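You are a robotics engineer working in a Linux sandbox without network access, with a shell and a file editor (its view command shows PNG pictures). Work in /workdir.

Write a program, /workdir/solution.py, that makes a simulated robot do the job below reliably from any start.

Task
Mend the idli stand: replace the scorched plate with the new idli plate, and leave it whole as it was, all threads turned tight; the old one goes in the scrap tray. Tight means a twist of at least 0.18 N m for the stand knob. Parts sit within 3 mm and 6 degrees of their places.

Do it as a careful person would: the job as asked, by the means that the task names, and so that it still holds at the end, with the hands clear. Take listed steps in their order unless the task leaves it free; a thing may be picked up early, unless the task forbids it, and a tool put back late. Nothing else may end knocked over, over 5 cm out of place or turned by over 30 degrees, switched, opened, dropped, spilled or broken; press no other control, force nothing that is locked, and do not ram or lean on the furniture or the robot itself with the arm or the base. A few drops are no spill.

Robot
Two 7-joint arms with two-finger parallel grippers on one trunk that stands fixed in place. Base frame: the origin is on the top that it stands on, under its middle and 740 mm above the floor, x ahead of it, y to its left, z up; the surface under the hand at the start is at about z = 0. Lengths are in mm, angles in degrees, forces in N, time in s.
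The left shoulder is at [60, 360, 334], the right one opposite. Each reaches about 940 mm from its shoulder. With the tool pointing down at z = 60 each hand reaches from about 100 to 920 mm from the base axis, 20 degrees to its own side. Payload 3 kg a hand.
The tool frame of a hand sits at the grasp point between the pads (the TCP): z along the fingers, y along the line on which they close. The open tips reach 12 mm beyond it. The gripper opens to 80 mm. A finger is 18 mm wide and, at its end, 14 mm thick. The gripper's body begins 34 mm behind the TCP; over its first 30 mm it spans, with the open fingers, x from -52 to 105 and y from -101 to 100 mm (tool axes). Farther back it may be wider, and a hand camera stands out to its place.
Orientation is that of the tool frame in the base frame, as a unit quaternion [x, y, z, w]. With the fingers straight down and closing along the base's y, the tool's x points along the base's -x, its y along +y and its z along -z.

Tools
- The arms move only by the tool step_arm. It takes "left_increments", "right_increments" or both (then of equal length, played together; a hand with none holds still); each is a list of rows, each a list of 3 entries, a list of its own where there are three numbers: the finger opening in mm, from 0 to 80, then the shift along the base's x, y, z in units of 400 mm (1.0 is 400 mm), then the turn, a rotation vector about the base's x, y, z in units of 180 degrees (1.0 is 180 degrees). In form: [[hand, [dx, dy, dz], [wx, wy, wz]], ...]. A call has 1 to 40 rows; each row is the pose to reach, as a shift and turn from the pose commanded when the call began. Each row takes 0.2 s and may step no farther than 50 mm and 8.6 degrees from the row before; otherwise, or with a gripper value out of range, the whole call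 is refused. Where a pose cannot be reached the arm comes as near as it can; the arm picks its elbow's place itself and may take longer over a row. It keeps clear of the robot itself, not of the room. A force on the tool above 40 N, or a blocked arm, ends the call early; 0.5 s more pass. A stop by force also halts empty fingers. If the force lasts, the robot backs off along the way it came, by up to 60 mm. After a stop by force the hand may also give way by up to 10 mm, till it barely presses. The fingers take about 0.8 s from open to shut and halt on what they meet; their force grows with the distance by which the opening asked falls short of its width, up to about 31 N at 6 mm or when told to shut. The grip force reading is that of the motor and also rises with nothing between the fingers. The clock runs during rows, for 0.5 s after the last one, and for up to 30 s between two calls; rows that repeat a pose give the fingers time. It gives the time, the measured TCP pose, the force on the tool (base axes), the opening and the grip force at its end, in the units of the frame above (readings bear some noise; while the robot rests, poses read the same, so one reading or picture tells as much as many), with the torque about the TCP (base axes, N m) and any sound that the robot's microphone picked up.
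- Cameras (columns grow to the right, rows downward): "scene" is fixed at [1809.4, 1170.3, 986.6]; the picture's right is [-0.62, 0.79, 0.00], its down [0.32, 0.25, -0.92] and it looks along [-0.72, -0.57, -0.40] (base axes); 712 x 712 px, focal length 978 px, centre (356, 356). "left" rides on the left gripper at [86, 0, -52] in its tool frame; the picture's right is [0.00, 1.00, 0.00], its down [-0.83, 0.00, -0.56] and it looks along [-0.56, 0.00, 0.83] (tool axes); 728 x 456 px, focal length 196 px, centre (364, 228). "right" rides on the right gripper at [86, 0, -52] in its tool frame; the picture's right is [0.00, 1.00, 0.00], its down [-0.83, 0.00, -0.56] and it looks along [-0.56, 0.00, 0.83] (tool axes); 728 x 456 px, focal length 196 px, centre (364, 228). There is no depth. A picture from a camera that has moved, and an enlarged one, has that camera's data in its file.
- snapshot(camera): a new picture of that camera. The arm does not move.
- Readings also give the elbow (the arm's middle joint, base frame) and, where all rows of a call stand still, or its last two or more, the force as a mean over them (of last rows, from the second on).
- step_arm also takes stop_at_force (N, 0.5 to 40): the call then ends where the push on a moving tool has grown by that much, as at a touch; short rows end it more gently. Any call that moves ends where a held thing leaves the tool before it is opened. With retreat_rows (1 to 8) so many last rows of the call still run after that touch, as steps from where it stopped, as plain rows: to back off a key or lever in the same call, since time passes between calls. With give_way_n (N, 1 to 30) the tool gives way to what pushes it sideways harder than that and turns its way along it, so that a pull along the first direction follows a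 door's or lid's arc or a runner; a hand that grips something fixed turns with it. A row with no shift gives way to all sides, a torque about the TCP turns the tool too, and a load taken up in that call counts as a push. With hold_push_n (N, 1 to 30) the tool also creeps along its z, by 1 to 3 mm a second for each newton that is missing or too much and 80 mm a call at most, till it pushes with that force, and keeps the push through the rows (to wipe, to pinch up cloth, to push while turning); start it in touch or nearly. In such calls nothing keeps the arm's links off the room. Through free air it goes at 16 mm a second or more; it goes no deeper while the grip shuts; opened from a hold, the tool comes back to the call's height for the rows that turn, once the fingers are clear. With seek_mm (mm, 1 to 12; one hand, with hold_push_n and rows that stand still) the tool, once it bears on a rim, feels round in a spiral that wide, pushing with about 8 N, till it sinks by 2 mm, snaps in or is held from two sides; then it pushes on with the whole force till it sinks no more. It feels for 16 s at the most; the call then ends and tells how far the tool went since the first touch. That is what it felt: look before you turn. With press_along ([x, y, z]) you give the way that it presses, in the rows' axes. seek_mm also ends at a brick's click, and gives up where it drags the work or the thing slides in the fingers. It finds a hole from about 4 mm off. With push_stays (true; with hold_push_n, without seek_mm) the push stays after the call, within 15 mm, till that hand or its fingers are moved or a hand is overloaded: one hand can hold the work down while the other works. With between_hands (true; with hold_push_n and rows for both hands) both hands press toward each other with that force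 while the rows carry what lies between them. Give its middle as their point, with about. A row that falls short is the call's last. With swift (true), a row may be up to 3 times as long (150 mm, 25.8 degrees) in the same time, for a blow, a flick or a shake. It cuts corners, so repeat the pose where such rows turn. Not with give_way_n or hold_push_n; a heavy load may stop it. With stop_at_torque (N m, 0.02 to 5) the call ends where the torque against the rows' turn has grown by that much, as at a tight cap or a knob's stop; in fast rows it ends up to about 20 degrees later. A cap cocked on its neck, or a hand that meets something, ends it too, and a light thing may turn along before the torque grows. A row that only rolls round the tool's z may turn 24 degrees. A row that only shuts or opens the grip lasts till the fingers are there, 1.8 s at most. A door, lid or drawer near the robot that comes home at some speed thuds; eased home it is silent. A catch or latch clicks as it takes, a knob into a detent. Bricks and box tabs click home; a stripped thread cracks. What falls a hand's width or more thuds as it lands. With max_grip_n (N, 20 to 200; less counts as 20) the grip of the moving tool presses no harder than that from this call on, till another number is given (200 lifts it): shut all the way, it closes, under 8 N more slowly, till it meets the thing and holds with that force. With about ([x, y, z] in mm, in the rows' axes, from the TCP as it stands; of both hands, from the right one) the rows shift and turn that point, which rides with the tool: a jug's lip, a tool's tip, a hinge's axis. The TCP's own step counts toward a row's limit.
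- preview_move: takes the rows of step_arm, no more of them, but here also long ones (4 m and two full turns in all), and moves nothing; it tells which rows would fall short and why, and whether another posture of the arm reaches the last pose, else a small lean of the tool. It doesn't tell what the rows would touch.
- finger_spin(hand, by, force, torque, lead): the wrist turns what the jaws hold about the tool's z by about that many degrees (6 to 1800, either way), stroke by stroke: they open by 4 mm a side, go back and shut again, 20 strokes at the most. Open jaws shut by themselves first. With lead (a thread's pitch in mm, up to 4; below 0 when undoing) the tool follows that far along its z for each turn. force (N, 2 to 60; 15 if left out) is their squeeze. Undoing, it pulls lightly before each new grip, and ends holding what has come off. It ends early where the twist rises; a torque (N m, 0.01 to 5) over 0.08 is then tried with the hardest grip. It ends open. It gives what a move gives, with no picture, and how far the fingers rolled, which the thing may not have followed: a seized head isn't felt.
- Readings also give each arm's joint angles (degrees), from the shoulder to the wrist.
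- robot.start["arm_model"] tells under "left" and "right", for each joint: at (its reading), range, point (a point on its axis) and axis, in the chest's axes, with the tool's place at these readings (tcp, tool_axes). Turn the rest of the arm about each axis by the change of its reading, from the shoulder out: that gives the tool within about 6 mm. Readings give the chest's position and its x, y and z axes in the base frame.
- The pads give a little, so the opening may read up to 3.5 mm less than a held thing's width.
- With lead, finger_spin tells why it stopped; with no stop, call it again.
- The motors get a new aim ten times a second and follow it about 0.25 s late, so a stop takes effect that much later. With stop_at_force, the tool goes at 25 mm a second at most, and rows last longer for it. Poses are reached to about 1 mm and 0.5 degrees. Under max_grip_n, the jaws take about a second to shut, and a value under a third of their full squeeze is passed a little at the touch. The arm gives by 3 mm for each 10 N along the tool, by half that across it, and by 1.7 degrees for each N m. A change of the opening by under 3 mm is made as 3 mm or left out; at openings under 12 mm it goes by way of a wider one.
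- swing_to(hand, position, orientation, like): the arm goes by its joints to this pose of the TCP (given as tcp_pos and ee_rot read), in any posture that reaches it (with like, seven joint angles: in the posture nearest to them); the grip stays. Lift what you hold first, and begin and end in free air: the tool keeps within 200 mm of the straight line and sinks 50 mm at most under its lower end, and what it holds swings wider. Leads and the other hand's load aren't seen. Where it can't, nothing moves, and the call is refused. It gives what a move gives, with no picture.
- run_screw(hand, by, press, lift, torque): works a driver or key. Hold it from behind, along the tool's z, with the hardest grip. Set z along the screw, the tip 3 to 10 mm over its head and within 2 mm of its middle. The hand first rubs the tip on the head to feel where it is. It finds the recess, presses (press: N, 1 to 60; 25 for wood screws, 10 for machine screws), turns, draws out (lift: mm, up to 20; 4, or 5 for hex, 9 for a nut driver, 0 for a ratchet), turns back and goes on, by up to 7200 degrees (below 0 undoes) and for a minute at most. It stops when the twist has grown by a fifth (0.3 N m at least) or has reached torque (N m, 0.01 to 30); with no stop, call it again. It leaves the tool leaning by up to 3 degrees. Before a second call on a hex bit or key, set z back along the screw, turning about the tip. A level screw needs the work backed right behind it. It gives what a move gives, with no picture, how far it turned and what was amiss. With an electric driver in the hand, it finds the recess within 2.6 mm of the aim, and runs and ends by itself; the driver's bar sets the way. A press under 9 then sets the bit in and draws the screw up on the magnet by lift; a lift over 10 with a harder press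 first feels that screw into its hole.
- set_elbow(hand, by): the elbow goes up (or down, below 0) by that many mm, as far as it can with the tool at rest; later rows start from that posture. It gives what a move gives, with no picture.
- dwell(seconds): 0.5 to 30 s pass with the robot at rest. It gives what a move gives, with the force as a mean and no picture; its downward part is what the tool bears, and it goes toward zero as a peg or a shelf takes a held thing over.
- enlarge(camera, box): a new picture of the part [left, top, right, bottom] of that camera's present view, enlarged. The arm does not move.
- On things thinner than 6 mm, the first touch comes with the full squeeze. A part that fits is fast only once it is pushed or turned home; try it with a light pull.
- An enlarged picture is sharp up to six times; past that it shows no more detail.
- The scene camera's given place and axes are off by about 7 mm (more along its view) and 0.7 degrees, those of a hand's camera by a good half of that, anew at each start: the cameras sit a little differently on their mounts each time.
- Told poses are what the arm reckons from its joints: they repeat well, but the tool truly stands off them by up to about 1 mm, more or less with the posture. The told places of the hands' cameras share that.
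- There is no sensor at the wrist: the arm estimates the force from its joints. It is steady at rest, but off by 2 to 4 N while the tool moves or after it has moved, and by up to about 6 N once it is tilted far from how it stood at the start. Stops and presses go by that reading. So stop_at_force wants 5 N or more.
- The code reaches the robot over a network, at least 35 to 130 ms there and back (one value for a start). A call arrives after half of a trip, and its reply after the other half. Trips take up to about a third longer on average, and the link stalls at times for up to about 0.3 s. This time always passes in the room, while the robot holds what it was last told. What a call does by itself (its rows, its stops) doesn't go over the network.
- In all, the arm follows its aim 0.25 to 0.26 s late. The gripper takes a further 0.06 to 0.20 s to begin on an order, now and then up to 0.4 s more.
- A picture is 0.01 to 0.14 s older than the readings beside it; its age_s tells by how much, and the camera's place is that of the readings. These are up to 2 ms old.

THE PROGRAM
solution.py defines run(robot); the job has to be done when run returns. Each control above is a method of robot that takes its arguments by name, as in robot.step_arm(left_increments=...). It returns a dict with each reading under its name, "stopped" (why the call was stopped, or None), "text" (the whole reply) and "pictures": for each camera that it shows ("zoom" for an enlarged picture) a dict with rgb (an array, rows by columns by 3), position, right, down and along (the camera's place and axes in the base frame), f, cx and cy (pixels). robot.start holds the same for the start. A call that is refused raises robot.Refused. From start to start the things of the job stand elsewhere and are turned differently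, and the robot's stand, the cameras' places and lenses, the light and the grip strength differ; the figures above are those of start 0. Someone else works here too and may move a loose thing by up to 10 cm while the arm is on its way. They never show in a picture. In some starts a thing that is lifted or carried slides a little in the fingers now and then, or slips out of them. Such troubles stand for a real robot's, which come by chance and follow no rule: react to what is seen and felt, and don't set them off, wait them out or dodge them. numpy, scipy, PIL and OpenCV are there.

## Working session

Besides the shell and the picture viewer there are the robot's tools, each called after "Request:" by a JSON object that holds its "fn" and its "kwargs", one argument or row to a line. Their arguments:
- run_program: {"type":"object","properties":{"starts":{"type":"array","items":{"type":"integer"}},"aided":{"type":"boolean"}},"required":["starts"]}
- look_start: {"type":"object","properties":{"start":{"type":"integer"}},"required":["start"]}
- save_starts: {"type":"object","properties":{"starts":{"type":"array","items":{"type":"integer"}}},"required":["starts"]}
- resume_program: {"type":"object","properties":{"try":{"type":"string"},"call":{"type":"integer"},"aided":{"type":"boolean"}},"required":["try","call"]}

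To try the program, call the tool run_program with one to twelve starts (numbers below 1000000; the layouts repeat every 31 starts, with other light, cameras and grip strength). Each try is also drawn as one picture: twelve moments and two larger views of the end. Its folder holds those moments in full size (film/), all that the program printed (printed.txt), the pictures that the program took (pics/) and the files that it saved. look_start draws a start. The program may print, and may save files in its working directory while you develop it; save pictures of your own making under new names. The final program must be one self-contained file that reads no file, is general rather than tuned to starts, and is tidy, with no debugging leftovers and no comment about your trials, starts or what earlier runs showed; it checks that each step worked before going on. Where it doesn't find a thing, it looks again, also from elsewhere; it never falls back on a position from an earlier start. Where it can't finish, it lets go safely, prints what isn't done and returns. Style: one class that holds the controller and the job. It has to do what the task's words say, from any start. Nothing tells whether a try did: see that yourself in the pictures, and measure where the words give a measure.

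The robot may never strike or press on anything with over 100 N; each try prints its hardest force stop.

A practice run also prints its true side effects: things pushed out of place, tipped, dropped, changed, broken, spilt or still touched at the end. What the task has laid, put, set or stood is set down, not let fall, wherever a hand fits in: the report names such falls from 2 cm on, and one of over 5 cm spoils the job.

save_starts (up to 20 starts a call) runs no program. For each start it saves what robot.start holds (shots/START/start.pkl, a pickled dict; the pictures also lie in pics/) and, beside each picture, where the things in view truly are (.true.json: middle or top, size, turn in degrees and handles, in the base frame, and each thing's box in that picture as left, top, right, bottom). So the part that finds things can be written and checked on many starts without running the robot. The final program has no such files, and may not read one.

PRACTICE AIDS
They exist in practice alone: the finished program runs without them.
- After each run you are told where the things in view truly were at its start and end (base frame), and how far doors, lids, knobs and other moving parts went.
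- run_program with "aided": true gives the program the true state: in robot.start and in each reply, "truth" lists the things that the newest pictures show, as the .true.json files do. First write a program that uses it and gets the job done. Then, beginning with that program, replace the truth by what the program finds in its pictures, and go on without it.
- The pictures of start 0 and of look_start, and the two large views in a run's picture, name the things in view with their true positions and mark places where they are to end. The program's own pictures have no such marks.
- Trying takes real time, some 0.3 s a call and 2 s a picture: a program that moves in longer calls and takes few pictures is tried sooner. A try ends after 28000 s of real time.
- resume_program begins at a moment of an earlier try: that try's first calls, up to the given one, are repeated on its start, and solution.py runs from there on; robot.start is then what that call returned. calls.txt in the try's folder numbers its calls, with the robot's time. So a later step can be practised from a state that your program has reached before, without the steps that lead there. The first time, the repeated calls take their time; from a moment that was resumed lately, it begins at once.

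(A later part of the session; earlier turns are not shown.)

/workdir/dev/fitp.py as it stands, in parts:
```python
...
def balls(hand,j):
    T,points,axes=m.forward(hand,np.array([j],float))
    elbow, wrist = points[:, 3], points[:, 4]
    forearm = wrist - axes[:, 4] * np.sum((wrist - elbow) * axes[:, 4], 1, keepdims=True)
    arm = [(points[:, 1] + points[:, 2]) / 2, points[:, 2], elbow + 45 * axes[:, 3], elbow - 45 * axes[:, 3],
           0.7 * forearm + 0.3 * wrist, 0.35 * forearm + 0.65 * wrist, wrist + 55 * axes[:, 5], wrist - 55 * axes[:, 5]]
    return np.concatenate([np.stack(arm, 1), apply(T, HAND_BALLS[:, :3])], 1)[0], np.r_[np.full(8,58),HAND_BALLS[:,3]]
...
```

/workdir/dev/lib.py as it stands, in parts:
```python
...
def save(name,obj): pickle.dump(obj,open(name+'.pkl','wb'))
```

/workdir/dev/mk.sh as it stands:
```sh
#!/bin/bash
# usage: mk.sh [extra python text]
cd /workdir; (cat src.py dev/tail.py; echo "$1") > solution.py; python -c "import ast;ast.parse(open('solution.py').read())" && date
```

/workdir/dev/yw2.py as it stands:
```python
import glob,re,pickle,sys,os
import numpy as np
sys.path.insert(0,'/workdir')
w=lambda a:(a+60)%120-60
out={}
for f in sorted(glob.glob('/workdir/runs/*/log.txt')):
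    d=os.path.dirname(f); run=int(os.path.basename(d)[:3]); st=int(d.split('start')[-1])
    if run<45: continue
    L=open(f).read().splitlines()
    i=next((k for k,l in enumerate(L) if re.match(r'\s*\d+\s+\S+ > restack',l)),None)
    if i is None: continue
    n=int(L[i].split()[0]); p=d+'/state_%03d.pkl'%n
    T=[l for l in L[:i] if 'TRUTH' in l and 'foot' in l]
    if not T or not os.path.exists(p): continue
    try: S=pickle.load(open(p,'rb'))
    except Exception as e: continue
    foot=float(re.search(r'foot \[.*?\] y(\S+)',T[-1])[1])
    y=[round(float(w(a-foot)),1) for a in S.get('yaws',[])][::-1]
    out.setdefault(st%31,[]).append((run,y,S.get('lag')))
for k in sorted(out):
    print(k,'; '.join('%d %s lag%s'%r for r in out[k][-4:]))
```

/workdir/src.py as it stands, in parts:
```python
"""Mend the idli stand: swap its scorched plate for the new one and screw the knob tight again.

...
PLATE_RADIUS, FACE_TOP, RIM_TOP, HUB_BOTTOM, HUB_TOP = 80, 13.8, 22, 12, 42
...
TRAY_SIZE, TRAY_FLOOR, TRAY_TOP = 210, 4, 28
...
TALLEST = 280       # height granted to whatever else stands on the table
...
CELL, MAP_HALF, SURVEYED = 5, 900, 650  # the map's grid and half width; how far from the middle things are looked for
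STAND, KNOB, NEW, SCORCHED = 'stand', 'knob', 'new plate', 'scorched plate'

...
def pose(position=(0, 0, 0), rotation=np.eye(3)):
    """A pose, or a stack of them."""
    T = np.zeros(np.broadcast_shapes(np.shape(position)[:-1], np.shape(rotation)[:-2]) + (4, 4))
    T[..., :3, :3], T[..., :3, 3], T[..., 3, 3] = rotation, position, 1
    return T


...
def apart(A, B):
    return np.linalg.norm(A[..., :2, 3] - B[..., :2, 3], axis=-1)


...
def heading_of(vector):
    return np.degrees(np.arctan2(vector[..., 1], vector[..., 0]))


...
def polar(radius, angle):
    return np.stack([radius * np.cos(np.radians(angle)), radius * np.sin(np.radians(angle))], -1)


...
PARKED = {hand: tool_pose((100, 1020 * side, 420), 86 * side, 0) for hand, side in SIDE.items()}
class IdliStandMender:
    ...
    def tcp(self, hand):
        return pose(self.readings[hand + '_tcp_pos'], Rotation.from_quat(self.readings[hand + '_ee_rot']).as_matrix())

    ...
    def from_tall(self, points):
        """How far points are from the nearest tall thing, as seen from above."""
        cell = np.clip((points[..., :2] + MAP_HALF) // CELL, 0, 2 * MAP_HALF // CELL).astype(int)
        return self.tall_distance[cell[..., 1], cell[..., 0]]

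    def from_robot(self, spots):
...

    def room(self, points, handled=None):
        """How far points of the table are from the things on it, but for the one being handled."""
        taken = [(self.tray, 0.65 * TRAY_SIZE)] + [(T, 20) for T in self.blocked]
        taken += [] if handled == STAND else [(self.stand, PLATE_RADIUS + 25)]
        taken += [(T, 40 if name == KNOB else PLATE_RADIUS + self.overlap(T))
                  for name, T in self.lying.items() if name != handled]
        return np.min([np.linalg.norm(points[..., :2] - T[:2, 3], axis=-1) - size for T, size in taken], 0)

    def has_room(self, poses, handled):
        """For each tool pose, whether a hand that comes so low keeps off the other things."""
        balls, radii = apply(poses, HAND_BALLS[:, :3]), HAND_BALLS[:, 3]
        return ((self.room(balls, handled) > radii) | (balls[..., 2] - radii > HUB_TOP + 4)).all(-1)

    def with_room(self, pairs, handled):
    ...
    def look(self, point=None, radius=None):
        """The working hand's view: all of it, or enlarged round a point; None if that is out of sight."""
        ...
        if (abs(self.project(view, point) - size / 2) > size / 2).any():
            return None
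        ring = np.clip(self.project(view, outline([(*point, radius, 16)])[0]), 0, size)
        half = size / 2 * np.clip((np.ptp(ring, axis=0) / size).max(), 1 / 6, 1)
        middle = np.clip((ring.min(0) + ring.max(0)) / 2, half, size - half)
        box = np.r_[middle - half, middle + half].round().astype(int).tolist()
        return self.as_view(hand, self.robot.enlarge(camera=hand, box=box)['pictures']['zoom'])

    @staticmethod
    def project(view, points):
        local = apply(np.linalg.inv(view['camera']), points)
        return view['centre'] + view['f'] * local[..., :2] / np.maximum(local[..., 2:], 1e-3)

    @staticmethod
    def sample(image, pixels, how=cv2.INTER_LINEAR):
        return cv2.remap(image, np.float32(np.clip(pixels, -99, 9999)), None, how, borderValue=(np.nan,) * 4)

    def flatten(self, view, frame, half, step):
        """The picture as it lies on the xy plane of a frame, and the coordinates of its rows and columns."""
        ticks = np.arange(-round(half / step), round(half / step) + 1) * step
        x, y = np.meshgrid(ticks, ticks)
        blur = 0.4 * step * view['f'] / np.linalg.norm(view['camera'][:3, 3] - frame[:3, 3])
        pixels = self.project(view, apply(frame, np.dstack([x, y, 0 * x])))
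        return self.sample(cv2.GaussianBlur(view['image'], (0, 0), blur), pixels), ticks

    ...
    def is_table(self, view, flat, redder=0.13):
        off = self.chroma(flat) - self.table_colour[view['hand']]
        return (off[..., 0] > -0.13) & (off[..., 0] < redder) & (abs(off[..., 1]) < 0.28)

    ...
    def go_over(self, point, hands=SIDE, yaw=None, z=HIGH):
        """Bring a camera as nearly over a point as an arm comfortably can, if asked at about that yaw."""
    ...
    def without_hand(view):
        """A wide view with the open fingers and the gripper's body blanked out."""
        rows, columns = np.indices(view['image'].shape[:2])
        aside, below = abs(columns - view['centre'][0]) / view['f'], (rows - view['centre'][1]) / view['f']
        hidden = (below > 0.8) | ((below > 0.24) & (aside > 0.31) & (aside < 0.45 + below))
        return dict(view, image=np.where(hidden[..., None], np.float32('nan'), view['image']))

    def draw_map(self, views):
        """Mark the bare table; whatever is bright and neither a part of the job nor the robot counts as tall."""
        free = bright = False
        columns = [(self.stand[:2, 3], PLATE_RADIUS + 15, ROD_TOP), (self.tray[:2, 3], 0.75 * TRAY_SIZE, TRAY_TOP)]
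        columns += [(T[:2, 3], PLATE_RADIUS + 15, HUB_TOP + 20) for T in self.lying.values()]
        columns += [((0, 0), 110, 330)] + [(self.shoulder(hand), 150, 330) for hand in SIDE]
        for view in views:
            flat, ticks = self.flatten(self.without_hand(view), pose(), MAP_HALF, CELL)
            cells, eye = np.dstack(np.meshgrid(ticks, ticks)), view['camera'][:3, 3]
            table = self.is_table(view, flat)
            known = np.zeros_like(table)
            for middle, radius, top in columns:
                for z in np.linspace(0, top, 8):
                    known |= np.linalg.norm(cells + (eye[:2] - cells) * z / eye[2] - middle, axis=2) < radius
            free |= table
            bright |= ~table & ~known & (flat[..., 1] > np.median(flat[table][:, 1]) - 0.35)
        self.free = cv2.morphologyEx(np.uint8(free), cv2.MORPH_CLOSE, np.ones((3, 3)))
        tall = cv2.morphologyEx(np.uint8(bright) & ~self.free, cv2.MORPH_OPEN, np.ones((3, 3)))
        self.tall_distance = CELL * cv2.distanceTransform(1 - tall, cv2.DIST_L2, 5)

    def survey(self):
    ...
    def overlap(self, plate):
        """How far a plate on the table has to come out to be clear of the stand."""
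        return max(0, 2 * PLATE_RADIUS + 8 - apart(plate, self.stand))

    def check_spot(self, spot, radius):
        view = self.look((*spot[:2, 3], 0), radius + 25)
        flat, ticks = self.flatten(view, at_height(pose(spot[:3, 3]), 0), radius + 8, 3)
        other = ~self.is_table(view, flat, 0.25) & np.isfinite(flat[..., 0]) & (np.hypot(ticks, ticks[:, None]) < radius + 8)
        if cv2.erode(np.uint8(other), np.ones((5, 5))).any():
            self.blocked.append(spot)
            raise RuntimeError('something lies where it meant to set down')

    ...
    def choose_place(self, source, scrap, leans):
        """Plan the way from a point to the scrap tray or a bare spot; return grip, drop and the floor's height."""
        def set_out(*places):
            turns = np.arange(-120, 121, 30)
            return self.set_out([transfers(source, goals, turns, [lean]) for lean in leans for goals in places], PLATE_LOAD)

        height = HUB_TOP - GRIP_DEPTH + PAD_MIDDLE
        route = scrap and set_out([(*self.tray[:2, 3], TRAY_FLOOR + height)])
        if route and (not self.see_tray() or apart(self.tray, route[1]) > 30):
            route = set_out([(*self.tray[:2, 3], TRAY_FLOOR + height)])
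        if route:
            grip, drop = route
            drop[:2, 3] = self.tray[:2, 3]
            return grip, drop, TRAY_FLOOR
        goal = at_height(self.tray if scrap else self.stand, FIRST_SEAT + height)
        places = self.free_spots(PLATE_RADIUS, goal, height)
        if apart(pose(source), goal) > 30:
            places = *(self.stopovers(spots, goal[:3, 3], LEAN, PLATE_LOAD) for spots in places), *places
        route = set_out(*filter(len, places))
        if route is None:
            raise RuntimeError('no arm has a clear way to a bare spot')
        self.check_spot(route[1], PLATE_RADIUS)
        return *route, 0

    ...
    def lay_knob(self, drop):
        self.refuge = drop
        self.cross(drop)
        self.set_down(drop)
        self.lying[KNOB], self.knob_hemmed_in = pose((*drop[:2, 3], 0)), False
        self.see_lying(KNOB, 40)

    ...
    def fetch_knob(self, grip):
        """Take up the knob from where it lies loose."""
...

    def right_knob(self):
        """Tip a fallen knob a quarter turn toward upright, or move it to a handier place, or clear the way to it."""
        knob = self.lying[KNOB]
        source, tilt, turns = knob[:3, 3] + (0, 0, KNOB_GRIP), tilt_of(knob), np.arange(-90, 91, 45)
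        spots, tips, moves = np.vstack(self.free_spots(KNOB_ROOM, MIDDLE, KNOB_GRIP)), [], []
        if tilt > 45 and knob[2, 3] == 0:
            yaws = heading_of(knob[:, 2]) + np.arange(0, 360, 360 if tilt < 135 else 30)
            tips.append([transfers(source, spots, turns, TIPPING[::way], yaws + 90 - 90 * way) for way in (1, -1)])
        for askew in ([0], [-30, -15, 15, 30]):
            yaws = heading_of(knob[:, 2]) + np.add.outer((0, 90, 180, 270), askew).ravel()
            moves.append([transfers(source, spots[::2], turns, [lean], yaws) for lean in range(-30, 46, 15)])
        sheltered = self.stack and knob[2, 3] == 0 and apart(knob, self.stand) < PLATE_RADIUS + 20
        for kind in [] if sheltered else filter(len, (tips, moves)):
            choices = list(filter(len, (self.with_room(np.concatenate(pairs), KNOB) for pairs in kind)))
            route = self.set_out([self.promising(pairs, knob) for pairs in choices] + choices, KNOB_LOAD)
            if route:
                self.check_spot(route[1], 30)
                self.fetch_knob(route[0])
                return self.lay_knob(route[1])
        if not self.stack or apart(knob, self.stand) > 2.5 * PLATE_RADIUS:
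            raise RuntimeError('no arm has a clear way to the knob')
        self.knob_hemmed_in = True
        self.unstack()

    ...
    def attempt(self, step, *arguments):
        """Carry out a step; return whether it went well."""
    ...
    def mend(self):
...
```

```bash
cd /workdir && grep -n -B22 -A75 "does not slide" runs/083_start393/log.txt | grep -v "EXTRA" | cut -c1-250 | head -130
```

```text
96- 367  583.0 . see_lying l new plate 110 -> <293.3 442.6 0.9 y-55.3 t0.5> q0.82
97- 370  586.0 . see_lying l new plate 20 -> <293.6 442.8 0.3 y-55.4 t0.1> q0.93
98- 378  595.0 . close_on l new plate (18,24) -> None <294.4 444.5 39.9 y59.6 t138.2> 21.2 29.0
99- 382  599.9 . see_held l -> <-24.9 0.4 31.3 y121.9 t138.2> q0.64 <292.7 442.5 180.0 y-55.2 t0.1>
100- 385  604.0 . see_held l -> <-24.6 -0.2 31.2 y122.0 t138.2> q0.58 <359.1 293.3 180.1 y-76.8 t0.1>
101- 390  610.4 . thread l <360.5 295.5 57.7 y38.1 t138.2> 134 -> None <360.7 295.5 183.0 y38.0 t138.3> 21.1 28.4
102- 391  610.4 . see_held l -> <-25.0 0.4 31.1 y121.8 t138.2> q0.59 <359.0 294.4 143.1 y-76.8 t0.1>
103- 398  621.8 . see_stand l -> 1 <358.6 293.8 17.8 y43.4 t0.1> False q0.91
104- 399  621.8 TRUTH stand foot [359, 295, 82] y-105 t0 | idli plate [359, 295, 39] y-106 t0 | idli plate [171, 212, 21] y-52 t0 | idli plate [240, 621, 21] y-116 t0 | idli plate [420, 581, 21] y-46 t0 | stand knob [449, 150, 13] y-23 t0 | ched plat
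105- 399  621.8 > restack
106- 405  629.8 . set_out l -> (<170.9 211.0 42.4 y-60.0 t138.0>,<358.6 293.9 93.0 y-54.3 t138.0>) [ 39  -9 -14 147 -21  81 -18]
107- 406  629.8 . see_stand l -> 1 <358.5 293.6 18.0 y43.4 t0.0> False q0.95
108- 409  633.6 . see_lying l plate 2 110 -> <170.6 211.0 0.7 y-22.6 t0.3> q0.75
109- 412  636.5 . see_lying l plate 2 20 -> <170.2 211.0 0.2 y-22.6 t0.0> q0.80
110- 420  645.6 . close_on l plate 2 (18,24) -> None <170.9 209.7 38.1 y-60.0 t138.1> 20.0 27.0
111- 424  650.5 . see_held l -> <-34.6 -0.6 20.5 y-28.6 t138.1> q0.59 <175.9 198.9 181.8 y-23.7 t0.2>
112- 427  655.2 . see_held l -> <-34.6 -0.4 20.5 y-28.6 t138.2> q0.58 <358.9 293.3 182.2 y-17.2 t0.5>
113- 435  664.5 . thread l <351.5 303.5 86.3 y-53.2 t138.2> 104 -> None <352.0 302.8 181.1 y-53.0 t138.5> 20.0 26.7
114- 436  664.5 . see_held l -> <-34.0 -0.4 20.6 y-28.5 t138.0> q0.59 <359.0 293.3 143.1 y-16.8 t0.5>
115- 437  664.5 . STOP step_arm left [352.5, 302.5, 129.7] F [-0.8, -1.2, -0.1] M [-0.03, -0.11, 0.23] w 20.0 stopped in row 9 (left hand): the force on the tool changed by as much as was asked; the commanded pose now li {}
116- 438  668.0 . STOP step_arm left [352.6, 302.5, 129.7] F [-0.3, -0.8, 0.6] M [-0.04, -0.14, 0.27] w 20.0 stopped in row 2 (left hand): the force on the tool changed by as much as was asked; the commanded pose now li {}
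117- 439  669.0 . STOP step_arm left [352.6, 302.5, 129.7] F [-0.4, 0.2, -0.1] M [-0.11, 0.0, 0.21] w 20.0 stopped in row 3 (left hand): the force on the tool changed by as much as was asked; the commanded pose now li {}
118: 439  670.2 . ! restack RuntimeError('the plate does not slide down the rod') at ['restack'] <352.6 302.5 129.7 y-53.0 t138.3> 20.0
119- 439  670.2 > recover
120- 444  687.9 . STOP step_arm left [172.2, 209.3, 38.4] F [0.8, -1.4, 1.4] M [0.26, -0.11, 0.37] w 20.0 stopped in row 6 (left hand): the force on the tool changed by as much as was asked; the commanded pose now li {}
121- 453  700.1 . see_stand l -> 1 <359.1 293.5 18.7 y43.5 t0.0> False q0.91
122- 453  700.1 . > search_plate
123- 459  705.4 TRUTH stand foot [360, 294, 82] y-105 t0 | idli plate [360, 294, 39] y-106 t0 | idli plate [178, 199, 21] y-55 t0 | idli plate [240, 621, 21] y-116 t0 | idli plate [420, 581, 21] y-46 t0 | stand knob [449, 150, 13] y-23 t0 | ched plat
124- 459  705.4 > restack
125- 463  709.9 . set_out l -> (<177.9 198.9 42.4 y-60.0 t138.0>,<359.1 293.5 93.0 y-51.9 t138.0>) [ 40  -9 -16 146 -20  82 -17]
126- 464  709.9 . see_stand l -> 1 <359.0 293.4 18.0 y43.5 t0.0> False q0.95
127- 467  713.5 . see_lying l plate 2 110 -> <178.0 199.0 0.2 y-24.9 t0.2> q0.74
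128- 470  716.4 . see_lying l plate 2 20 -> <177.7 198.8 0.2 y-24.9 t0.1> q0.79
129- 478  725.7 . close_on l plate 2 (18,24) -> None <178.8 197.1 38.0 y-60.0 t138.0> 20.7 27.1
130- 482  730.7 . see_held l -> <-24.0 -0.7 29.6 y-27.3 t138.1> q0.64 <176.9 198.4 182.0 y-25.2 t0.4>
131- 485  735.5 . see_held l -> <-23.8 -0.7 29.5 y-27.4 t138.2> q0.66 <359.3 293.6 182.1 y-17.1 t0.4>
132- 493  744.9 . thread l <360.8 292.4 85.8 y-51.7 t138.2> 104 -> None <360.6 292.9 181.0 y-51.5 t138.5> 20.7 27.0
133- 494  744.9 . see_held l -> <-23.6 -0.6 29.6 y-27.4 t138.2> q0.67 <359.1 294.1 143.2 y-16.7 t0.4>
134- 496  749.3 . STOP step_arm left [360.6, 292.2, 85.9] F [0.2, -1.7, 1.0] M [-0.01, -0.35, 0.31] w 20.6 stopped in row 6 (left hand): the force on the tool changed by as much as was asked; the commanded pose now li {}
135- 501  755.9 . see_stand l -> 2 <358.9 293.5 48.3 y-17.3 t0.0> False q0.91
136- 502  755.9 TRUTH stand foot [360, 294, 82] y-105 t0 | idli plate [360, 294, 39] y-106 t0 | idli plate [360, 295, 69] y-47 t0 | idli plate [240, 621, 21] y-116 t0 | idli plate [420, 581, 21] y-46 t0 | stand knob [449, 150, 13] y-23 t0 | ched plat
137- 502  755.9 > restack
138- 508  764.2 . set_out l -> (<240.1 619.9 42.0 y45.0 t138.0>,<358.9 293.5 123.0 y53.9 t138.0>) [-29 -16  24 153  36  78  26]
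139- 509  764.2 . see_stand l -> 2 <358.6 293.6 48.1 y-17.3 t0.1> False q0.94
140- 512  769.2 . see_lying l plate 3 110 -> <240.3 619.7 0.4 y34.3 t0.4> q0.69
141- 515  772.2 . see_lying l plate 3 20 -> <240.3 619.8 0.1 y34.2 t0.2> q0.84
142- 523  781.1 . close_on l plate 3 (18,24) -> None <241.5 620.6 38.6 y45.2 t137.9> 21.7 30.3
143- 525  782.7 . STOP step_arm left [241.4, 621.1, 218.5] F [-1.4, 2.1, 1.8] M [-0.13, 0.05, 0.14] w 12.2 stopped in row 9 (left hand): the held thing left the tool; the commanded pose is now the measured one {}
145- 525  784.8 . ! restack RuntimeError('the left hand stopped in row 9 (left hand): the held thing left the tool; the commanded pose is now the measured one') at ['restack', 'fetch_from_table', 'move'] <241.4 621.1 218.5 y45.2 t138.0> 12.2
146- 525  784.8 > recover
147- 534  794.0 . see_stand l -> 2 <358.8 293.7 48.7 y-17.3 t0.1> False q0.87
148- 534  794.0 . > search_plate
149- 540  802.7 TRUTH stand foot [360, 294, 82] y-105 t0 | idli plate [360, 294, 39] y-106 t0 | idli plate [360, 295, 69] y-47 t0 | idli plate [239, 631, 21] y-115 t0 | idli plate [420, 581, 21] y-46 t0 | stand knob [449, 150, 13] y-23 t0 | ched plat
150- 540  802.7 > restack
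151- 544  807.7 . set_out l -> (<238.7 629.8 42.3 y45.0 t138.0>,<358.8 293.7 123.0 y52.8 t138.0>) [-29 -16  24 153  36  78  26]
152- 545  807.7 . see_stand l -> 2 <358.7 293.8 47.7 y-17.3 t0.0> False q0.95
153- 548  812.8 . see_lying l plate 3 110 -> <238.9 629.3 0.2 y35.4 t0.6> q0.71
154- 551  815.6 . see_lying l plate 3 20 -> <239.0 629.6 0.3 y35.3 t0.1> q0.89
155- 559  824.6 . close_on l plate 3 (18,24) -> None <241.1 631.3 38.7 y45.0 t138.0> 21.7 31.0
156- 561  826.1 . STOP step_arm left [241.8, 631.4, 193.5] F [1.2, 1.9, -0.6] M [-0.25, 0.37, 0.08] w 12.1 stopped in row 7 (left hand): the held thing left the tool; the commanded pose is now the measured one {}
157- 561  828.0 . ! restack RuntimeError('the left hand stopped in row 7 (left hand): the held thing left the tool; the commanded pose is now the measured one') at ['restack', 'fetch_from_table', 'move'] <241.8 631.4 193.5 y45.0 t138.4> 12.1
158- 561  828.0 > recover
159- 570  838.3 . see_stand l -> 2 <358.7 293.7 48.5 y-17.4 t0.1> False q0.87
160- 570  838.3 . > search_plate
161- 576  846.1 TRUTH stand foot [360, 294, 82] y-105 t0 | idli plate [360, 294, 39] y-106 t0 | idli plate [360, 295, 69] y-47 t0 | idli plate [237, 637, 21] y-114 t0 | idli plate [420, 581, 21] y-46 t0 | stand knob [449, 150, 13] y-23 t0 | ched plat
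162- 576  846.1 > restack
163- 580  851.7 . set_out l -> (<237.2 636.0 42.3 y45.0 t138.0>,<358.7 293.8 123.0 y52.4 t138.0>) [-30 -16  26 153  36  78  25]
164- 581  851.7 . see_stand l -> 2 <358.9 293.7 47.7 y-17.3 t0.1> False q0.94
165- 584  857.5 . see_lying l plate 3 110 -> <237.1 635.9 0.2 y35.7 t0.5> q0.71
166- 587  860.5 . see_lying l plate 3 20 -> <237.3 636.0 0.2 y35.7 t0.2> q0.88
167- 592  867.1 . close_on l plate 3 (18,24) -> None <238.5 637.1 38.3 y44.5 t138.2> 21.7 29.5
168- 596  872.1 . see_held l -> <-24.1 0.1 29.6 y6.7 t138.3> q0.59 <237.4 635.1 181.6 y35.7 t0.1>
169- 599  878.8 . see_held l -> <-25.2 -0.1 31.0 y8.5 t138.4> q0.59 <359.2 294.0 180.3 y40.8 t0.2>
170- 607  887.9 . thread l <359.9 295.0 117.9 y54.4 t138.4> 74 -> None <360.2 294.7 182.8 y54.6 t138.6> 21.7 29.6
171- 608  887.9 . see_held l -> <-25.2 0.1 30.8 y8.6 t138.4> q0.58 <359.2 293.6 143.0 y43.3 t0.2>
172- 610  890.9 . STOP step_arm left [359.9, 294.9, 118.0] F [-1.3, 2.6, 0.9] M [0.02, 0.0, 0.22] w 21.7 stopped in row 6 (left hand): the force on the tool changed by as much as was asked; the commanded pose now li {}
173- 615  896.9 . see_stand l -> 3 <358.9 293.8 78.0 y43.2 t0.1> False q0.92
174- 616  896.9 TRUTH stand foot [360, 294, 82] y-105 t0 | idli plate [360, 294, 39] y-106 t0 | idli plate [360, 295, 69] y-47 t0 | idli plate [360, 295, 99] y-107 t0 | idli plate [420, 581, 21] y-46 t0 | stand knob [449, 150, 13] y-23 t0 | ched plat
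175- 616  896.9 > restack
176- 622  904.2 . set_out l -> (<419.8 579.6 42.0 y45.0 t138.0>,<358.9 293.8 153.0 y44.3 t138.0>) [  8 -12 -12 151  25  76  28]
177- 623  904.2 . see_stand l -> 3 <358.9 293.9 78.2 y43.2 t0.1> False q0.93
178- 626  908.9 . see_lying l plate 4 110 -> <419.8 579.6 1.0 y-16.1 t0.5> q0.74
179- 629  911.9 . see_lying l plate 4 20 -> <419.9 579.6 -0.1 y-16.2 t0.1> q0.87
180- 636  920.1 . close_on l plate 4 (18,24) -> None <421.0 580.8 37.9 y45.1 t137.9> 20.2 26.2
181- 638  921.7 . STOP step_arm left [420.9, 581.6, 193.4] F [-0.5, 1.8, -0.5] M [-0.09, 0.13, 0.13] w 12.0 stopped in row 7 (left hand): the held thing left the tool; the commanded pose is now the measured one {}
183- 638  923.4 . ! restack RuntimeError('the left hand stopped in row 7 (left hand): the held thing left the tool; the commanded pose is now the measured one') at ['restack', 'fetch_from_table', 'move'] <420.9 581.6 193.4 y45.0 t138.2> 12.0
184- 638  923.4 > recover
185- 647  932.4 . see_stand l -> 3 <358.8 293.4 78.9 y43.1 t0.1> False q0.87
186- 647  932.4 . > search_plate
187- 653  939.0 TRUTH stand foot [360, 294, 82] y-105 t0 | idli plate [360, 294, 39] y-106 t0 | idli plate [360, 295, 69] y-47 t0 | idli plate [360, 295, 99] y-107 t0 | idli plate [432, 581, 21] y-43 t0 | stand knob [449, 150, 13] y-23 t0 | ched plat
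188- 653  939.0 > restack
189- 657  944.2 . set_out l -> (<431.7 579.7 42.3 y45.0 t138.0>,<358.8 293.5 153.0 y40.9 t138.0>) [  9 -12 -12 150  24  77  27]
190- 658  944.2 . see_stand l -> 3 <358.7 293.5 78.0 y43.2 t0.1> False q0.92
191- 661  948.8 . see_lying l plate 4 110 -> <431.9 579.8 0.5 y-12.9 t0.1> q0.78
192- 664  951.7 . see_lying l plate 4 20 -> <431.9 579.8 0.2 y-12.8 t0.1> q0.88
193- 672  961.1 . close_on l plate 4 (18,24) -> None <433.4 580.9 38.2 y44.8 t138.2> 20.3 27.4
```

```bash
cd /workdir && python dev/yw2.py | grep -E "^(17|21) "; for r in 083_start389 083_start358; do echo $r; grep -E "^ *[0-9]+ +[0-9.]+ > |TRUTH" runs/$r/log.txt | sed -E 's/\| stand knob[^|]*//; s/idli plate/P/g; s/stand foot/F/; s/ched plate/S/' | cut -c1-270; done
```

```text
17 46 [28.5, 8.5, 23.7, 24.0] lagNone; 46 [27.7, 7.1, 22.2, 22.3] lagNone; 83 [29.5, 9.0, 24.1, 24.3] lag0; 83 [10.0, -10.5, 4.9, 5.3] lag5
21 45 [14.2, 22.0, 22.8, 22.6] lagNone; 83 [14.8, 22.9, 23.3, 23.6] lag0
083_start389
   0    0.0 > survey
  73  133.6 TRUTH F [387, 274, 84] y-87 t1 | P [382, 403, 24] y-110 t3 | P [387, 275, 70] y-48 t2 | P [386, 274, 100] y-93 t2 | P [386, 273, 130] y-32 t2 | S [387, 275, 40] y-87 t2
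  73  133.6 > loosen
 199  324.5 TRUTH F [387, 275, 82] y-65 t0 | P [380, 411, 21] y-107 t0 | P [387, 275, 69] y-45 t0 | P [387, 276, 99] y-90 t0 | P [387, 276, 129] y-30 t0 | S [387, 275, 39] y-85 t0
 199  324.5 > take_knob_off
 232  376.1 TRUTH F [387, 275, 82] y-65 t0 | P [380, 411, 21] y-107 t0 | P [387, 275, 69] y-45 t0 | P [387, 276, 99] y-90 t0 | P [387, 276, 129] y-30 t0 | S [387, 275, 39] y-85 t0
 232  376.1 > unstack
 269  442.6 TRUTH F [387, 275, 82] y-65 t0 | P [380, 411, 21] y-107 t0 | P [387, 276, 69] y-45 t0 | P [387, 276, 99] y-90 t0 | P [239, 580, 21] y-30 t0 | S [387, 275, 39] y-85 t0
 269  442.6 > unstack
 303  498.6 TRUTH F [387, 275, 82] y-65 t0 | P [380, 411, 21] y-107 t0 | P [388, 276, 69] y-45 t0 | P [419, 630, 21] y-61 t0 | P [239, 580, 21] y-30 t0 | S [388, 275, 39] y-85 t0
 303  498.6 > unstack
 341  579.1 TRUTH F [387, 275, 82] y-65 t0 | P [380, 411, 21] y-107 t0 | P [320, -340, 21] y-165 t0 | P [419, 630, 21] y-61 t0 | P [239, 580, 21] y-30 t0 | S [388, 275, 39] y-85 t0
 341  579.1 > unstack
 375  637.3 TRUTH F [388, 275, 82] y-65 t0 | P [380, 411, 21] y-107 t0 | P [320, -340, 21] y-165 t0 | P [419, 630, 21] y-61 t0 | P [239, 580, 21] y-30 t0 | S [319, -103, 25] y-54 t0
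 375  637.3 > restack
 420  698.9 TRUTH F [387, 275, 82] y-65 t0 | P [387, 276, 39] y-80 t0 | P [320, -340, 21] y-165 t0 | P [419, 630, 21] y-61 t0 | P [239, 580, 21] y-30 t0 | S [319, -103, 25] y-54 t0
 420  698.9 > restack
 469  780.0 TRUTH F [387, 276, 82] y-65 t0 | P [386, 276, 39] y-80 t0 | P [387, 275, 69] y-20 t0 | P [419, 630, 21] y-61 t0 | P [239, 580, 21] y-30 t0 | S [319, -103, 25] y-54 t0
 469  780.0 > restack
 512  845.3 TRUTH F [387, 276, 82] y-65 t0 | P [386, 276, 39] y-80 t0 | P [387, 275, 69] y-20 t0 | P [386, 275, 99] y-80 t0 | P [239, 580, 21] y-30 t0 | S [319, -103, 25] y-54 t0
 512  845.3 > restack
 557  900.1 TRUTH F [387, 276, 82] y-65 t0 | P [386, 276, 39] y-80 t0 | P [387, 275, 69] y-20 t0 | P [386, 275, 99] y-80 t0 | P [387, 276, 129] y-20 t0 | S [319, -103, 25] y-54 t0
 557  900.1 > put_knob_on
 602  961.6 TRUTH F [387, 276, 82] y-65 t0 | P [386, 276, 39] y-80 t0 | P [387, 275, 69] y-20 t0 | P [386, 275, 99] y-80 t0 | P [386, 276, 129] y-20 t0 | S [319, -103, 25] y-54 t0
 602  961.6 > tighten
 758 1181.3 TRUTH F [387, 277, 82] y-74 t0 | P [387, 277, 39] y-90 t0 | P [387, 276, 69] y-30 t0 | P [387, 276, 99] y-90 t0 | P [387, 277, 129] y-31 t0 | S [319, -103, 25] y-54 t0
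 758 1181.3 > put_back
 788 1214.9 TRUTH F [386, 274, 82] y-76 t0 | P [386, 275, 39] y-92 t0 | P [386, 273, 69] y-32 t0 | P [385, 273, 99] y-92 t0 | P [385, 274, 129] y-33 t0 | S [319, -103, 25] y-54 t0
 788 1214.9 > inspect
 798 1232.8 TRUTH F [386, 274, 82] y-76 t0 | P [386, 275, 39] y-92 t0 | P [386, 273, 69] y-32 t0 | P [385, 273, 99] y-92 t0 | P [385, 274, 129] y-33 t0 | S [319, -103, 25] y-54 t0
083_start358
   0    0.0 > survey
  75  133.9 TRUTH F [387, 274, 84] y-87 t1 | P [382, 403, 24] y-110 t3 | P [387, 275, 70] y-48 t2 | P [387, 274, 100] y-93 t2 | P [387, 273, 130] y-33 t2 | S [387, 275, 40] y-87 t2
  75  133.9 > loosen
 201  321.7 TRUTH F [388, 274, 82] y-80 t0 | P [379, 411, 21] y-106 t0 | P [387, 274, 69] y-41 t0 | P [387, 274, 99] y-86 t0 | P [388, 274, 129] y-26 t0 | S [388, 273, 39] y-80 t0
 201  321.7 > take_knob_off
 231  369.1 TRUTH F [388, 274, 82] y-80 t0 | P [379, 411, 21] y-106 t0 | P [387, 274, 69] y-41 t0 | P [387, 274, 99] y-86 t0 | P [388, 274, 129] y-26 t0 | S [388, 273, 39] y-80 t0
 231  369.1 > unstack
 268  434.0 TRUTH F [388, 274, 82] y-80 t0 | P [379, 411, 21] y-106 t0 | P [387, 274, 69] y-41 t0 | P [387, 274, 99] y-86 t0 | P [251, 580, 21] y-27 t0 | S [388, 273, 39] y-80 t0
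 268  434.0 > unstack
 302  488.6 TRUTH F [388, 274, 82] y-80 t0 | P [379, 411, 21] y-106 t0 | P [387, 274, 69] y-41 t0 | P [431, 619, 21] y-56 t0 | P [251, 580, 21] y-27 t0 | S [387, 273, 39] y-80 t0
 302  488.6 > unstack
 333  544.5 TRUTH F [387, 274, 82] y-80 t0 | P [379, 411, 21] y-106 t0 | P [460, 78, 21] y-41 t0 | P [431, 619, 21] y-56 t0 | P [251, 580, 21] y-27 t0 | S [387, 273, 39] y-80 t0
 333  544.5 > unstack
 367  601.5 TRUTH F [387, 274, 82] y-80 t0 | P [379, 411, 21] y-106 t0 | P [460, 78, 21] y-41 t0 | P [431, 619, 21] y-56 t0 | P [251, 580, 21] y-27 t0 | S [320, -102, 25] y-80 t0
 367  601.5 > restack
 412  654.2 TRUTH F [388, 274, 82] y-80 t0 | P [388, 274, 39] y-76 t0 | P [460, 78, 21] y-41 t0 | P [431, 619, 21] y-56 t0 | P [251, 580, 21] y-27 t0 | S [320, -102, 25] y-80 t0
 412  654.2 > align_top
 439  683.5 TRUTH F [388, 274, 82] y-80 t0 | P [388, 274, 39] y-81 t0 | P [460, 78, 21] y-41 t0 | P [431, 619, 21] y-56 t0 | P [251, 580, 21] y-27 t0 | S [320, -102, 25] y-80 t0
 439  683.5 > restack
 484  735.7 TRUTH F [388, 274, 82] y-80 t0 | P [388, 274, 39] y-81 t0 | P [389, 274, 69] y-21 t0 | P [431, 619, 21] y-56 t0 | P [251, 580, 21] y-27 t0 | S [320, -102, 25] y-80 t0
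 484  735.7 > restack
 526  789.7 TRUTH F [389, 274, 82] y-80 t0 | P [389, 274, 39] y-81 t0 | P [389, 274, 69] y-21 t0 | P [389, 274, 99] y-84 t0 | P [251, 580, 21] y-27 t0 | S [320, -102, 25] y-80 t0
 526  789.7 > restack
 571  842.8 TRUTH F [389, 274, 82] y-80 t0 | P [389, 274, 39] y-81 t0 | P [389, 274, 69] y-21 t0 | P [389, 274, 99] y-84 t0 | P [389, 274, 129] y-21 t0 | S [320, -102, 25] y-80 t0
 571  842.8 > put_knob_on
 619  905.2 TRUTH F [389, 277, 82] y-65 t0 | P [389, 276, 39] y-66 t0 | P [389, 277, 69] y-6 t0 | P [389, 276, 99] y-69 t0 | P [389, 277, 129] y-6 t0 | S [320, -102, 25] y-80 t0
 619  905.2 > tighten
 789 1131.0 TRUTH F [392, 279, 82] y-82 t0 | P [392, 279, 39] y-84 t0 | P [393, 279, 69] y-24 t0 | P [393, 279, 99] y-87 t0 | P [393, 279, 129] y-25 t0 | S [320, -102, 25] y-80 t0
 789 1131.0 > put_back
 819 1164.8 TRUTH F [386, 274, 82] y-89 t0 | P [385, 273, 39] y-91 t0 | P [386, 273, 69] y-31 t0 | P [386, 273, 99] y-95 t0 | P [386, 274, 129] y-32 t0 | S [320, -102, 25] y-80 t0
 819 1164.8 > inspect
 829 1178.3 TRUTH F [386, 274, 82] y-89 t0 | P [385, 273, 39] y-91 t0 | P [386, 273, 69] y-31 t0 | P [386, 273, 99] y-95 t0 | P [386, 274, 129] y-32 t0 | S [320, -102, 25] y-80 t0
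```

```bash
cd /workdir && tail -75 runs/082_start393/calls.txt | awk '{printf "%s | ", $0} END {print ""}'; python - <<'E'
import glob
from PIL import Image
fs=sorted(f for f in glob.glob('runs/082_start393/pics/*.png') if int(f.split('/')[-1][:3])>560)
print([f.split('/')[-1] for f in fs])
sel=fs[:12]
W=Image.new('RGB',(3*485,4*304))
for i,f in enumerate(sel): W.paste(Image.open(f).resize((485,304)),(i%3*485,i//3*304))
W.save('dev/v_knob.png')
E
cat dev/hook_hem.py; ls runs/083_start393/*.pkl
```

```text
571 864.8 s step_arm | 572 867.9 s swing_to | 573 867.9 s snapshot | 574 870.5 s swing_to | 575 871.5 s dwell | 576 871.6 s enlarge | 577 876.4 s step_arm | 578 876.4 s preview_move | 579 877.2 s step_arm | 580 878.2 s dwell | 581 881.0 s swing_to | 582 882.1 s dwell | 583 882.1 s enlarge | 584 887.1 s step_arm | 585 887.1 s preview_move | 586 887.9 s step_arm | 587 888.9 s dwell | 588 890.1 s swing_to | 589 891.1 s dwell | 590 891.2 s enlarge | 591 895.2 s step_arm | 592 895.2 s preview_move | 593 896.0 s step_arm | 594 897.0 s dwell | 595 898.2 s swing_to | 596 899.2 s dwell | 597 899.3 s enlarge | 598 903.0 s step_arm | 599 903.2 s preview_move | 600 903.9 s step_arm | 601 905.0 s dwell | 602 906.1 s swing_to | 603 907.1 s dwell | 604 907.2 s enlarge | 605 911.2 s step_arm | 606 911.3 s preview_move | 607 912.0 s step_arm | 608 913.1 s dwell | 609 914.2 s swing_to | 610 915.2 s dwell | 611 915.3 s enlarge | 612 919.4 s step_arm | 613 919.4 s preview_move | 614 920.2 s step_arm | 615 921.3 s dwell | 616 922.4 s swing_to | 617 923.4 s dwell | 618 923.5 s enlarge | 619 927.4 s step_arm | 620 927.4 s preview_move | 621 928.2 s step_arm | 622 929.2 s dwell | 623 930.3 s swing_to | 624 931.4 s dwell | 625 931.5 s enlarge | 626 935.5 s step_arm | 627 935.5 s preview_move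 | 628 936.3 s step_arm | 629 937.4 s dwell | 630 938.5 s swing_to | 631 939.5 s dwell | 632 939.6 s enlarge | 633 943.5 s step_arm | 634 943.6 s preview_move | 635 944.3 s step_arm | 636 945.4 s dwell | 637 946.5 s swing_to | 638 947.6 s dwell | 639 947.6 s enlarge | 640 951.5 s step_arm | 641 951.6 s preview_move | 642 952.3 s step_arm | 643 953.4 s dwell | 644 956.1 s swing_to | 645 959.9 s step_arm | 
['562_zoom.png', '566_zoom.png', '575_zoom.png', '582_zoom.png', '592_zoom.png', '596_zoom.png', '599_zoom.png', '619_zoom.png', '620_zoom.png', '626_left.png', '629_zoom.png', '636_zoom.png', '643_zoom.png', '650_zoom.png', '657_zoom.png', '665_zoom.png', '672_zoom.png', '679_zoom.png', '686_zoom.png', '693_zoom.png']
def HOOK(d):
    K=d.lying[KNOB]; out=heading_of((K-d.stand)[:2,3])
    spots=[(*(d.stand[:2,3]+polar(DIST,out+a)),KNOB_GRIP) for a in (0,-20,20)]
    grip,drop=d.set_out([transfers((*K[:2,3],KNOB_GRIP),spots,np.arange(-90,91,30),LEANS)],KNOB_LOAD)
    d.fetch_knob(grip); d.lay_knob(drop); d.truth()
    while len(d.stack)<4: d.restack()
    d.mend()
runs/083_start393/start.pkl
runs/083_start393/state_000.pkl
runs/083_start393/state_076.pkl
runs/083_start393/state_193.pkl
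runs/083_start393/state_223.pkl
runs/083_start393/state_255.pkl
runs/083_start393/state_289.pkl
runs/083_start393/state_323.pkl
runs/083_start393/state_357.pkl
runs/083_start393/state_399.pkl
runs/083_start393/state_439.pkl
runs/083_start393/state_459.pkl
runs/083_start393/state_502.pkl
runs/083_start393/state_525.pkl
runs/083_start393/state_540.pkl
runs/083_start393/state_561.pkl
runs/083_start393/state_576.pkl
runs/083_start393/state_616.pkl
runs/083_start393/state_638.pkl
runs/083_start393/state_653.pkl
runs/083_start393/state_696.pkl
runs/083_start393/state_743.pkl
runs/083_start393/state_911.pkl
runs/083_start393/state_941.pkl
```

View /workdir/dev/v_knob.png

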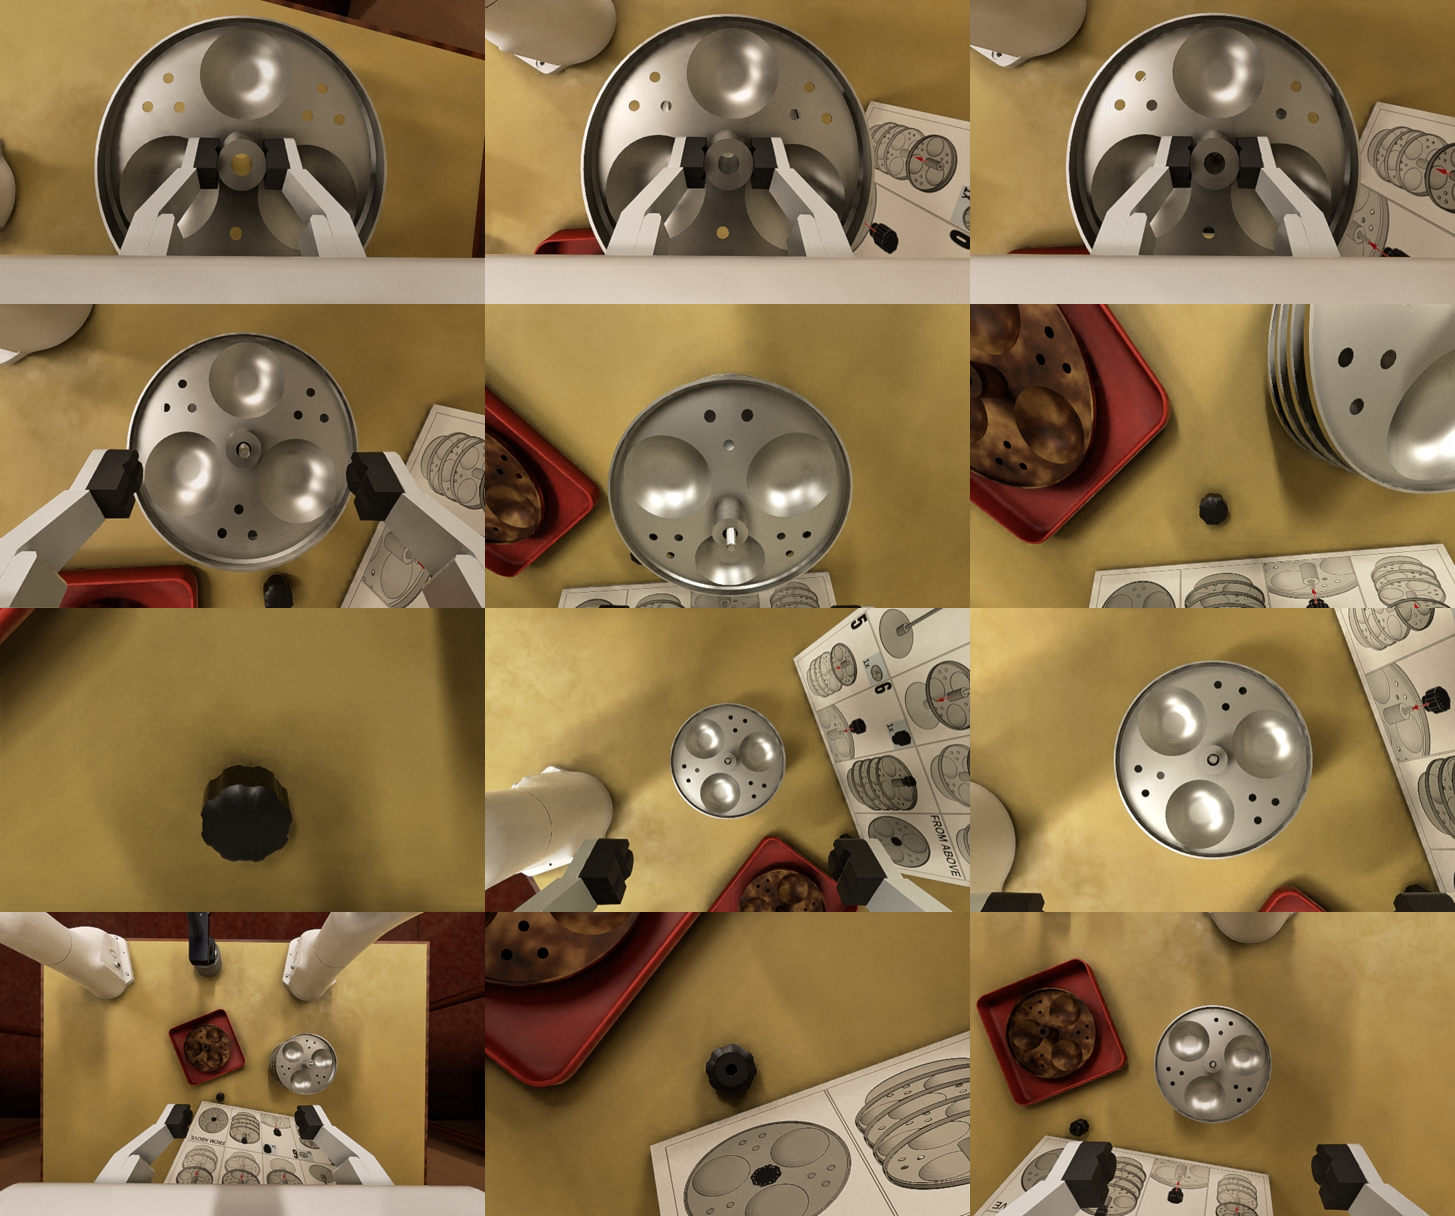

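```bash
cd /workdir && cat > dev/p66.py <<'E'
s=open('src.py').read()
def rep(a,b):
    global s
    assert s.count(a)==1,(s.count(a),a); s=s.replace(a,b)
rep('''STAND, KNOB, NEW, SCORCHED =''','''LAYER = 10          # tall things are mapped in layers of this height
STAND, KNOB, NEW, SCORCHED =''')
rep('''        """How far points are from the nearest tall thing, as seen from above."""
        cell = np.clip((points[..., :2] + MAP_HALF) // CELL, 0, 2 * MAP_HALF // CELL).astype(int)
        return self.tall_distance[cell[..., 1], cell[..., 0]]
''','''        """How far points are from the nearest tall thing, at their own height."""
        cell = np.clip((points[..., :2] + MAP_HALF) // CELL, 0, 2 * MAP_HALF // CELL).astype(int)
        layer = np.clip(points[..., 2] // LAYER, 0, len(self.tall_distance) - 1).astype(int)
        return self.tall_distance[layer, cell[..., 1], cell[..., 0]]
''')
rep('''    def room(self, points, handled=None):
        """How far points of the table are from the things on it, but for the one being handled."""
        taken = [(self.tray, 0.65 * TRAY_SIZE)] + [(T, 20) for T in self.blocked]
        taken += [] if handled == STAND else [(self.stand, PLATE_RADIUS + 25)]
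        taken += [(T, 40 if name == KNOB else PLATE_RADIUS + self.overlap(T))
                  for name, T in self.lying.items() if name != handled]
        return np.min([np.linalg.norm(points[..., :2] - T[:2, 3], axis=-1) - size for T, size in taken], 0)
''','''    def room(self, points, handled=None, above=0):
        """How far points are from the things on the table that reach up to a height, but for the one being handled."""
        taken = [(self.tray, 0.65 * TRAY_SIZE, TRAY_TOP)] + [(T, 20, HUB_TOP) for T in self.blocked]
        taken += [] if handled == STAND else [(self.stand, PLATE_RADIUS + 25, HUB_TOP)]
        taken += [(T, 40 if name == KNOB else PLATE_RADIUS + self.overlap(T), HUB_TOP)
                  for name, T in self.lying.items() if name != handled]
        return np.min([np.where(above > top, np.inf, np.linalg.norm(points[..., :2] - T[:2, 3], axis=-1) - size)
                       for T, size, top in taken], 0)
''')
rep('''        return ((self.room(balls, handled) > radii) | (balls[..., 2] - radii > HUB_TOP + 4)).all(-1)
''','''        return (self.room(balls, handled, balls[..., 2] - radii - 4) > radii).all(-1)
''')
rep('''            bright |= ~table & ~known & (flat[..., 1] > np.median(flat[table][:, 1]) - 0.35)
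''','''            bright |= self.stands_out(flat, table) & ~known
''')
rep('''        self.tall_distance = CELL * cv2.distanceTransform(1 - tall, cv2.DIST_L2, 5)
''','''        self.tall_distance = np.tile(CELL * cv2.distanceTransform(1 - tall, cv2.DIST_L2, 5), (TALLEST // LAYER, 1, 1))

    def look_past_tall(self, spot):
        """Look down from over a tall thing by a spot, and unmap the air that the table shows through; False if there is none."""
        cells = CELL * np.argwhere(self.tall_distance[0] == 0)[:, ::-1] - MAP_HALF
        distance = np.linalg.norm(cells - spot, axis=1)
        if distance.min(initial=np.inf) > 100:
            return False
        way = cells[distance < distance.min() + 30].mean(0) - spot
        self.go_over(spot + polar(distance.min() + 170, heading_of(way)))
        view = self.without_hand(self.look())
        for layer, old in enumerate(self.tall_distance):
            flat = self.flatten(view, pose((0, 0, layer * LAYER)), MAP_HALF, CELL)[0]
            clear = np.isfinite(flat[..., 0]) & ~self.stands_out(flat, self.is_table(view, flat))
            old[:] = CELL * cv2.distanceTransform(np.uint8(clear | (old > 0)), cv2.DIST_L2, 5)
        return True
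''')
rep('''    def draw_map(self, views):
''','''    @staticmethod
    def stands_out(flat, table):
        """Where a picture shows something bright that is not the table."""
        return ~table & (flat[..., 1] > np.median(flat[table][:, 1]) - 0.35)

    def draw_map(self, views):
''')
rep('''    def right_knob(self):
        """Tip a fallen knob a quarter turn toward upright, or move it to a handier place, or clear the way to it."""
        knob = self.lying[KNOB]
        source,''','''    def set_out_for_knob(self, knob):
        """Choose a way to tip the loose knob a quarter turn toward upright, or else to move it to a handier place."""
        source,''')
rep('''            if route:
                self.check_spot(route[1], 30)
                self.fetch_knob(route[0])
                return self.lay_knob(route[1])
        if not self.stack or''','''            if route:
                return route
        return None

    def right_knob(self):
        """Take a fallen knob a step nearer to standing in a handy place, or clear the way to it."""
        knob = self.lying[KNOB]
        route = self.set_out_for_knob(knob) or self.look_past_tall(knob[:2, 3]) and self.set_out_for_knob(knob)
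        if route:
            self.check_spot(route[1], 30)
            self.fetch_knob(route[0])
            return self.lay_knob(route[1])
        if not self.stack or''')
open('src.py','w').write(s)
E
python dev/p66.py; awk 'length>128' src.py; cat > dev/hook_393.py <<'E'
RESUME='/workdir/runs/083_start393/state_696.pkl'
def HOOK(d):
    if d.tall_distance.ndim==2: d.tall_distance=np.tile(d.tall_distance,(TALLEST//LAYER,1,1))
    d.lying.pop(KNOB); d.missing=KNOB; d.count=None
    d.hand='left' if apart(d.tcp('right'),PARKED['right'])<50 else 'right'
    d.attempt(d.recover)
    d.mend()
E
dev/mk.sh "$(cat dev/hook_393.py)"
```

```text
        """Look down from over a tall thing by a spot, and unmap the air that the table shows through; False if there is none."""
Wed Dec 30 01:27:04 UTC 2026
```

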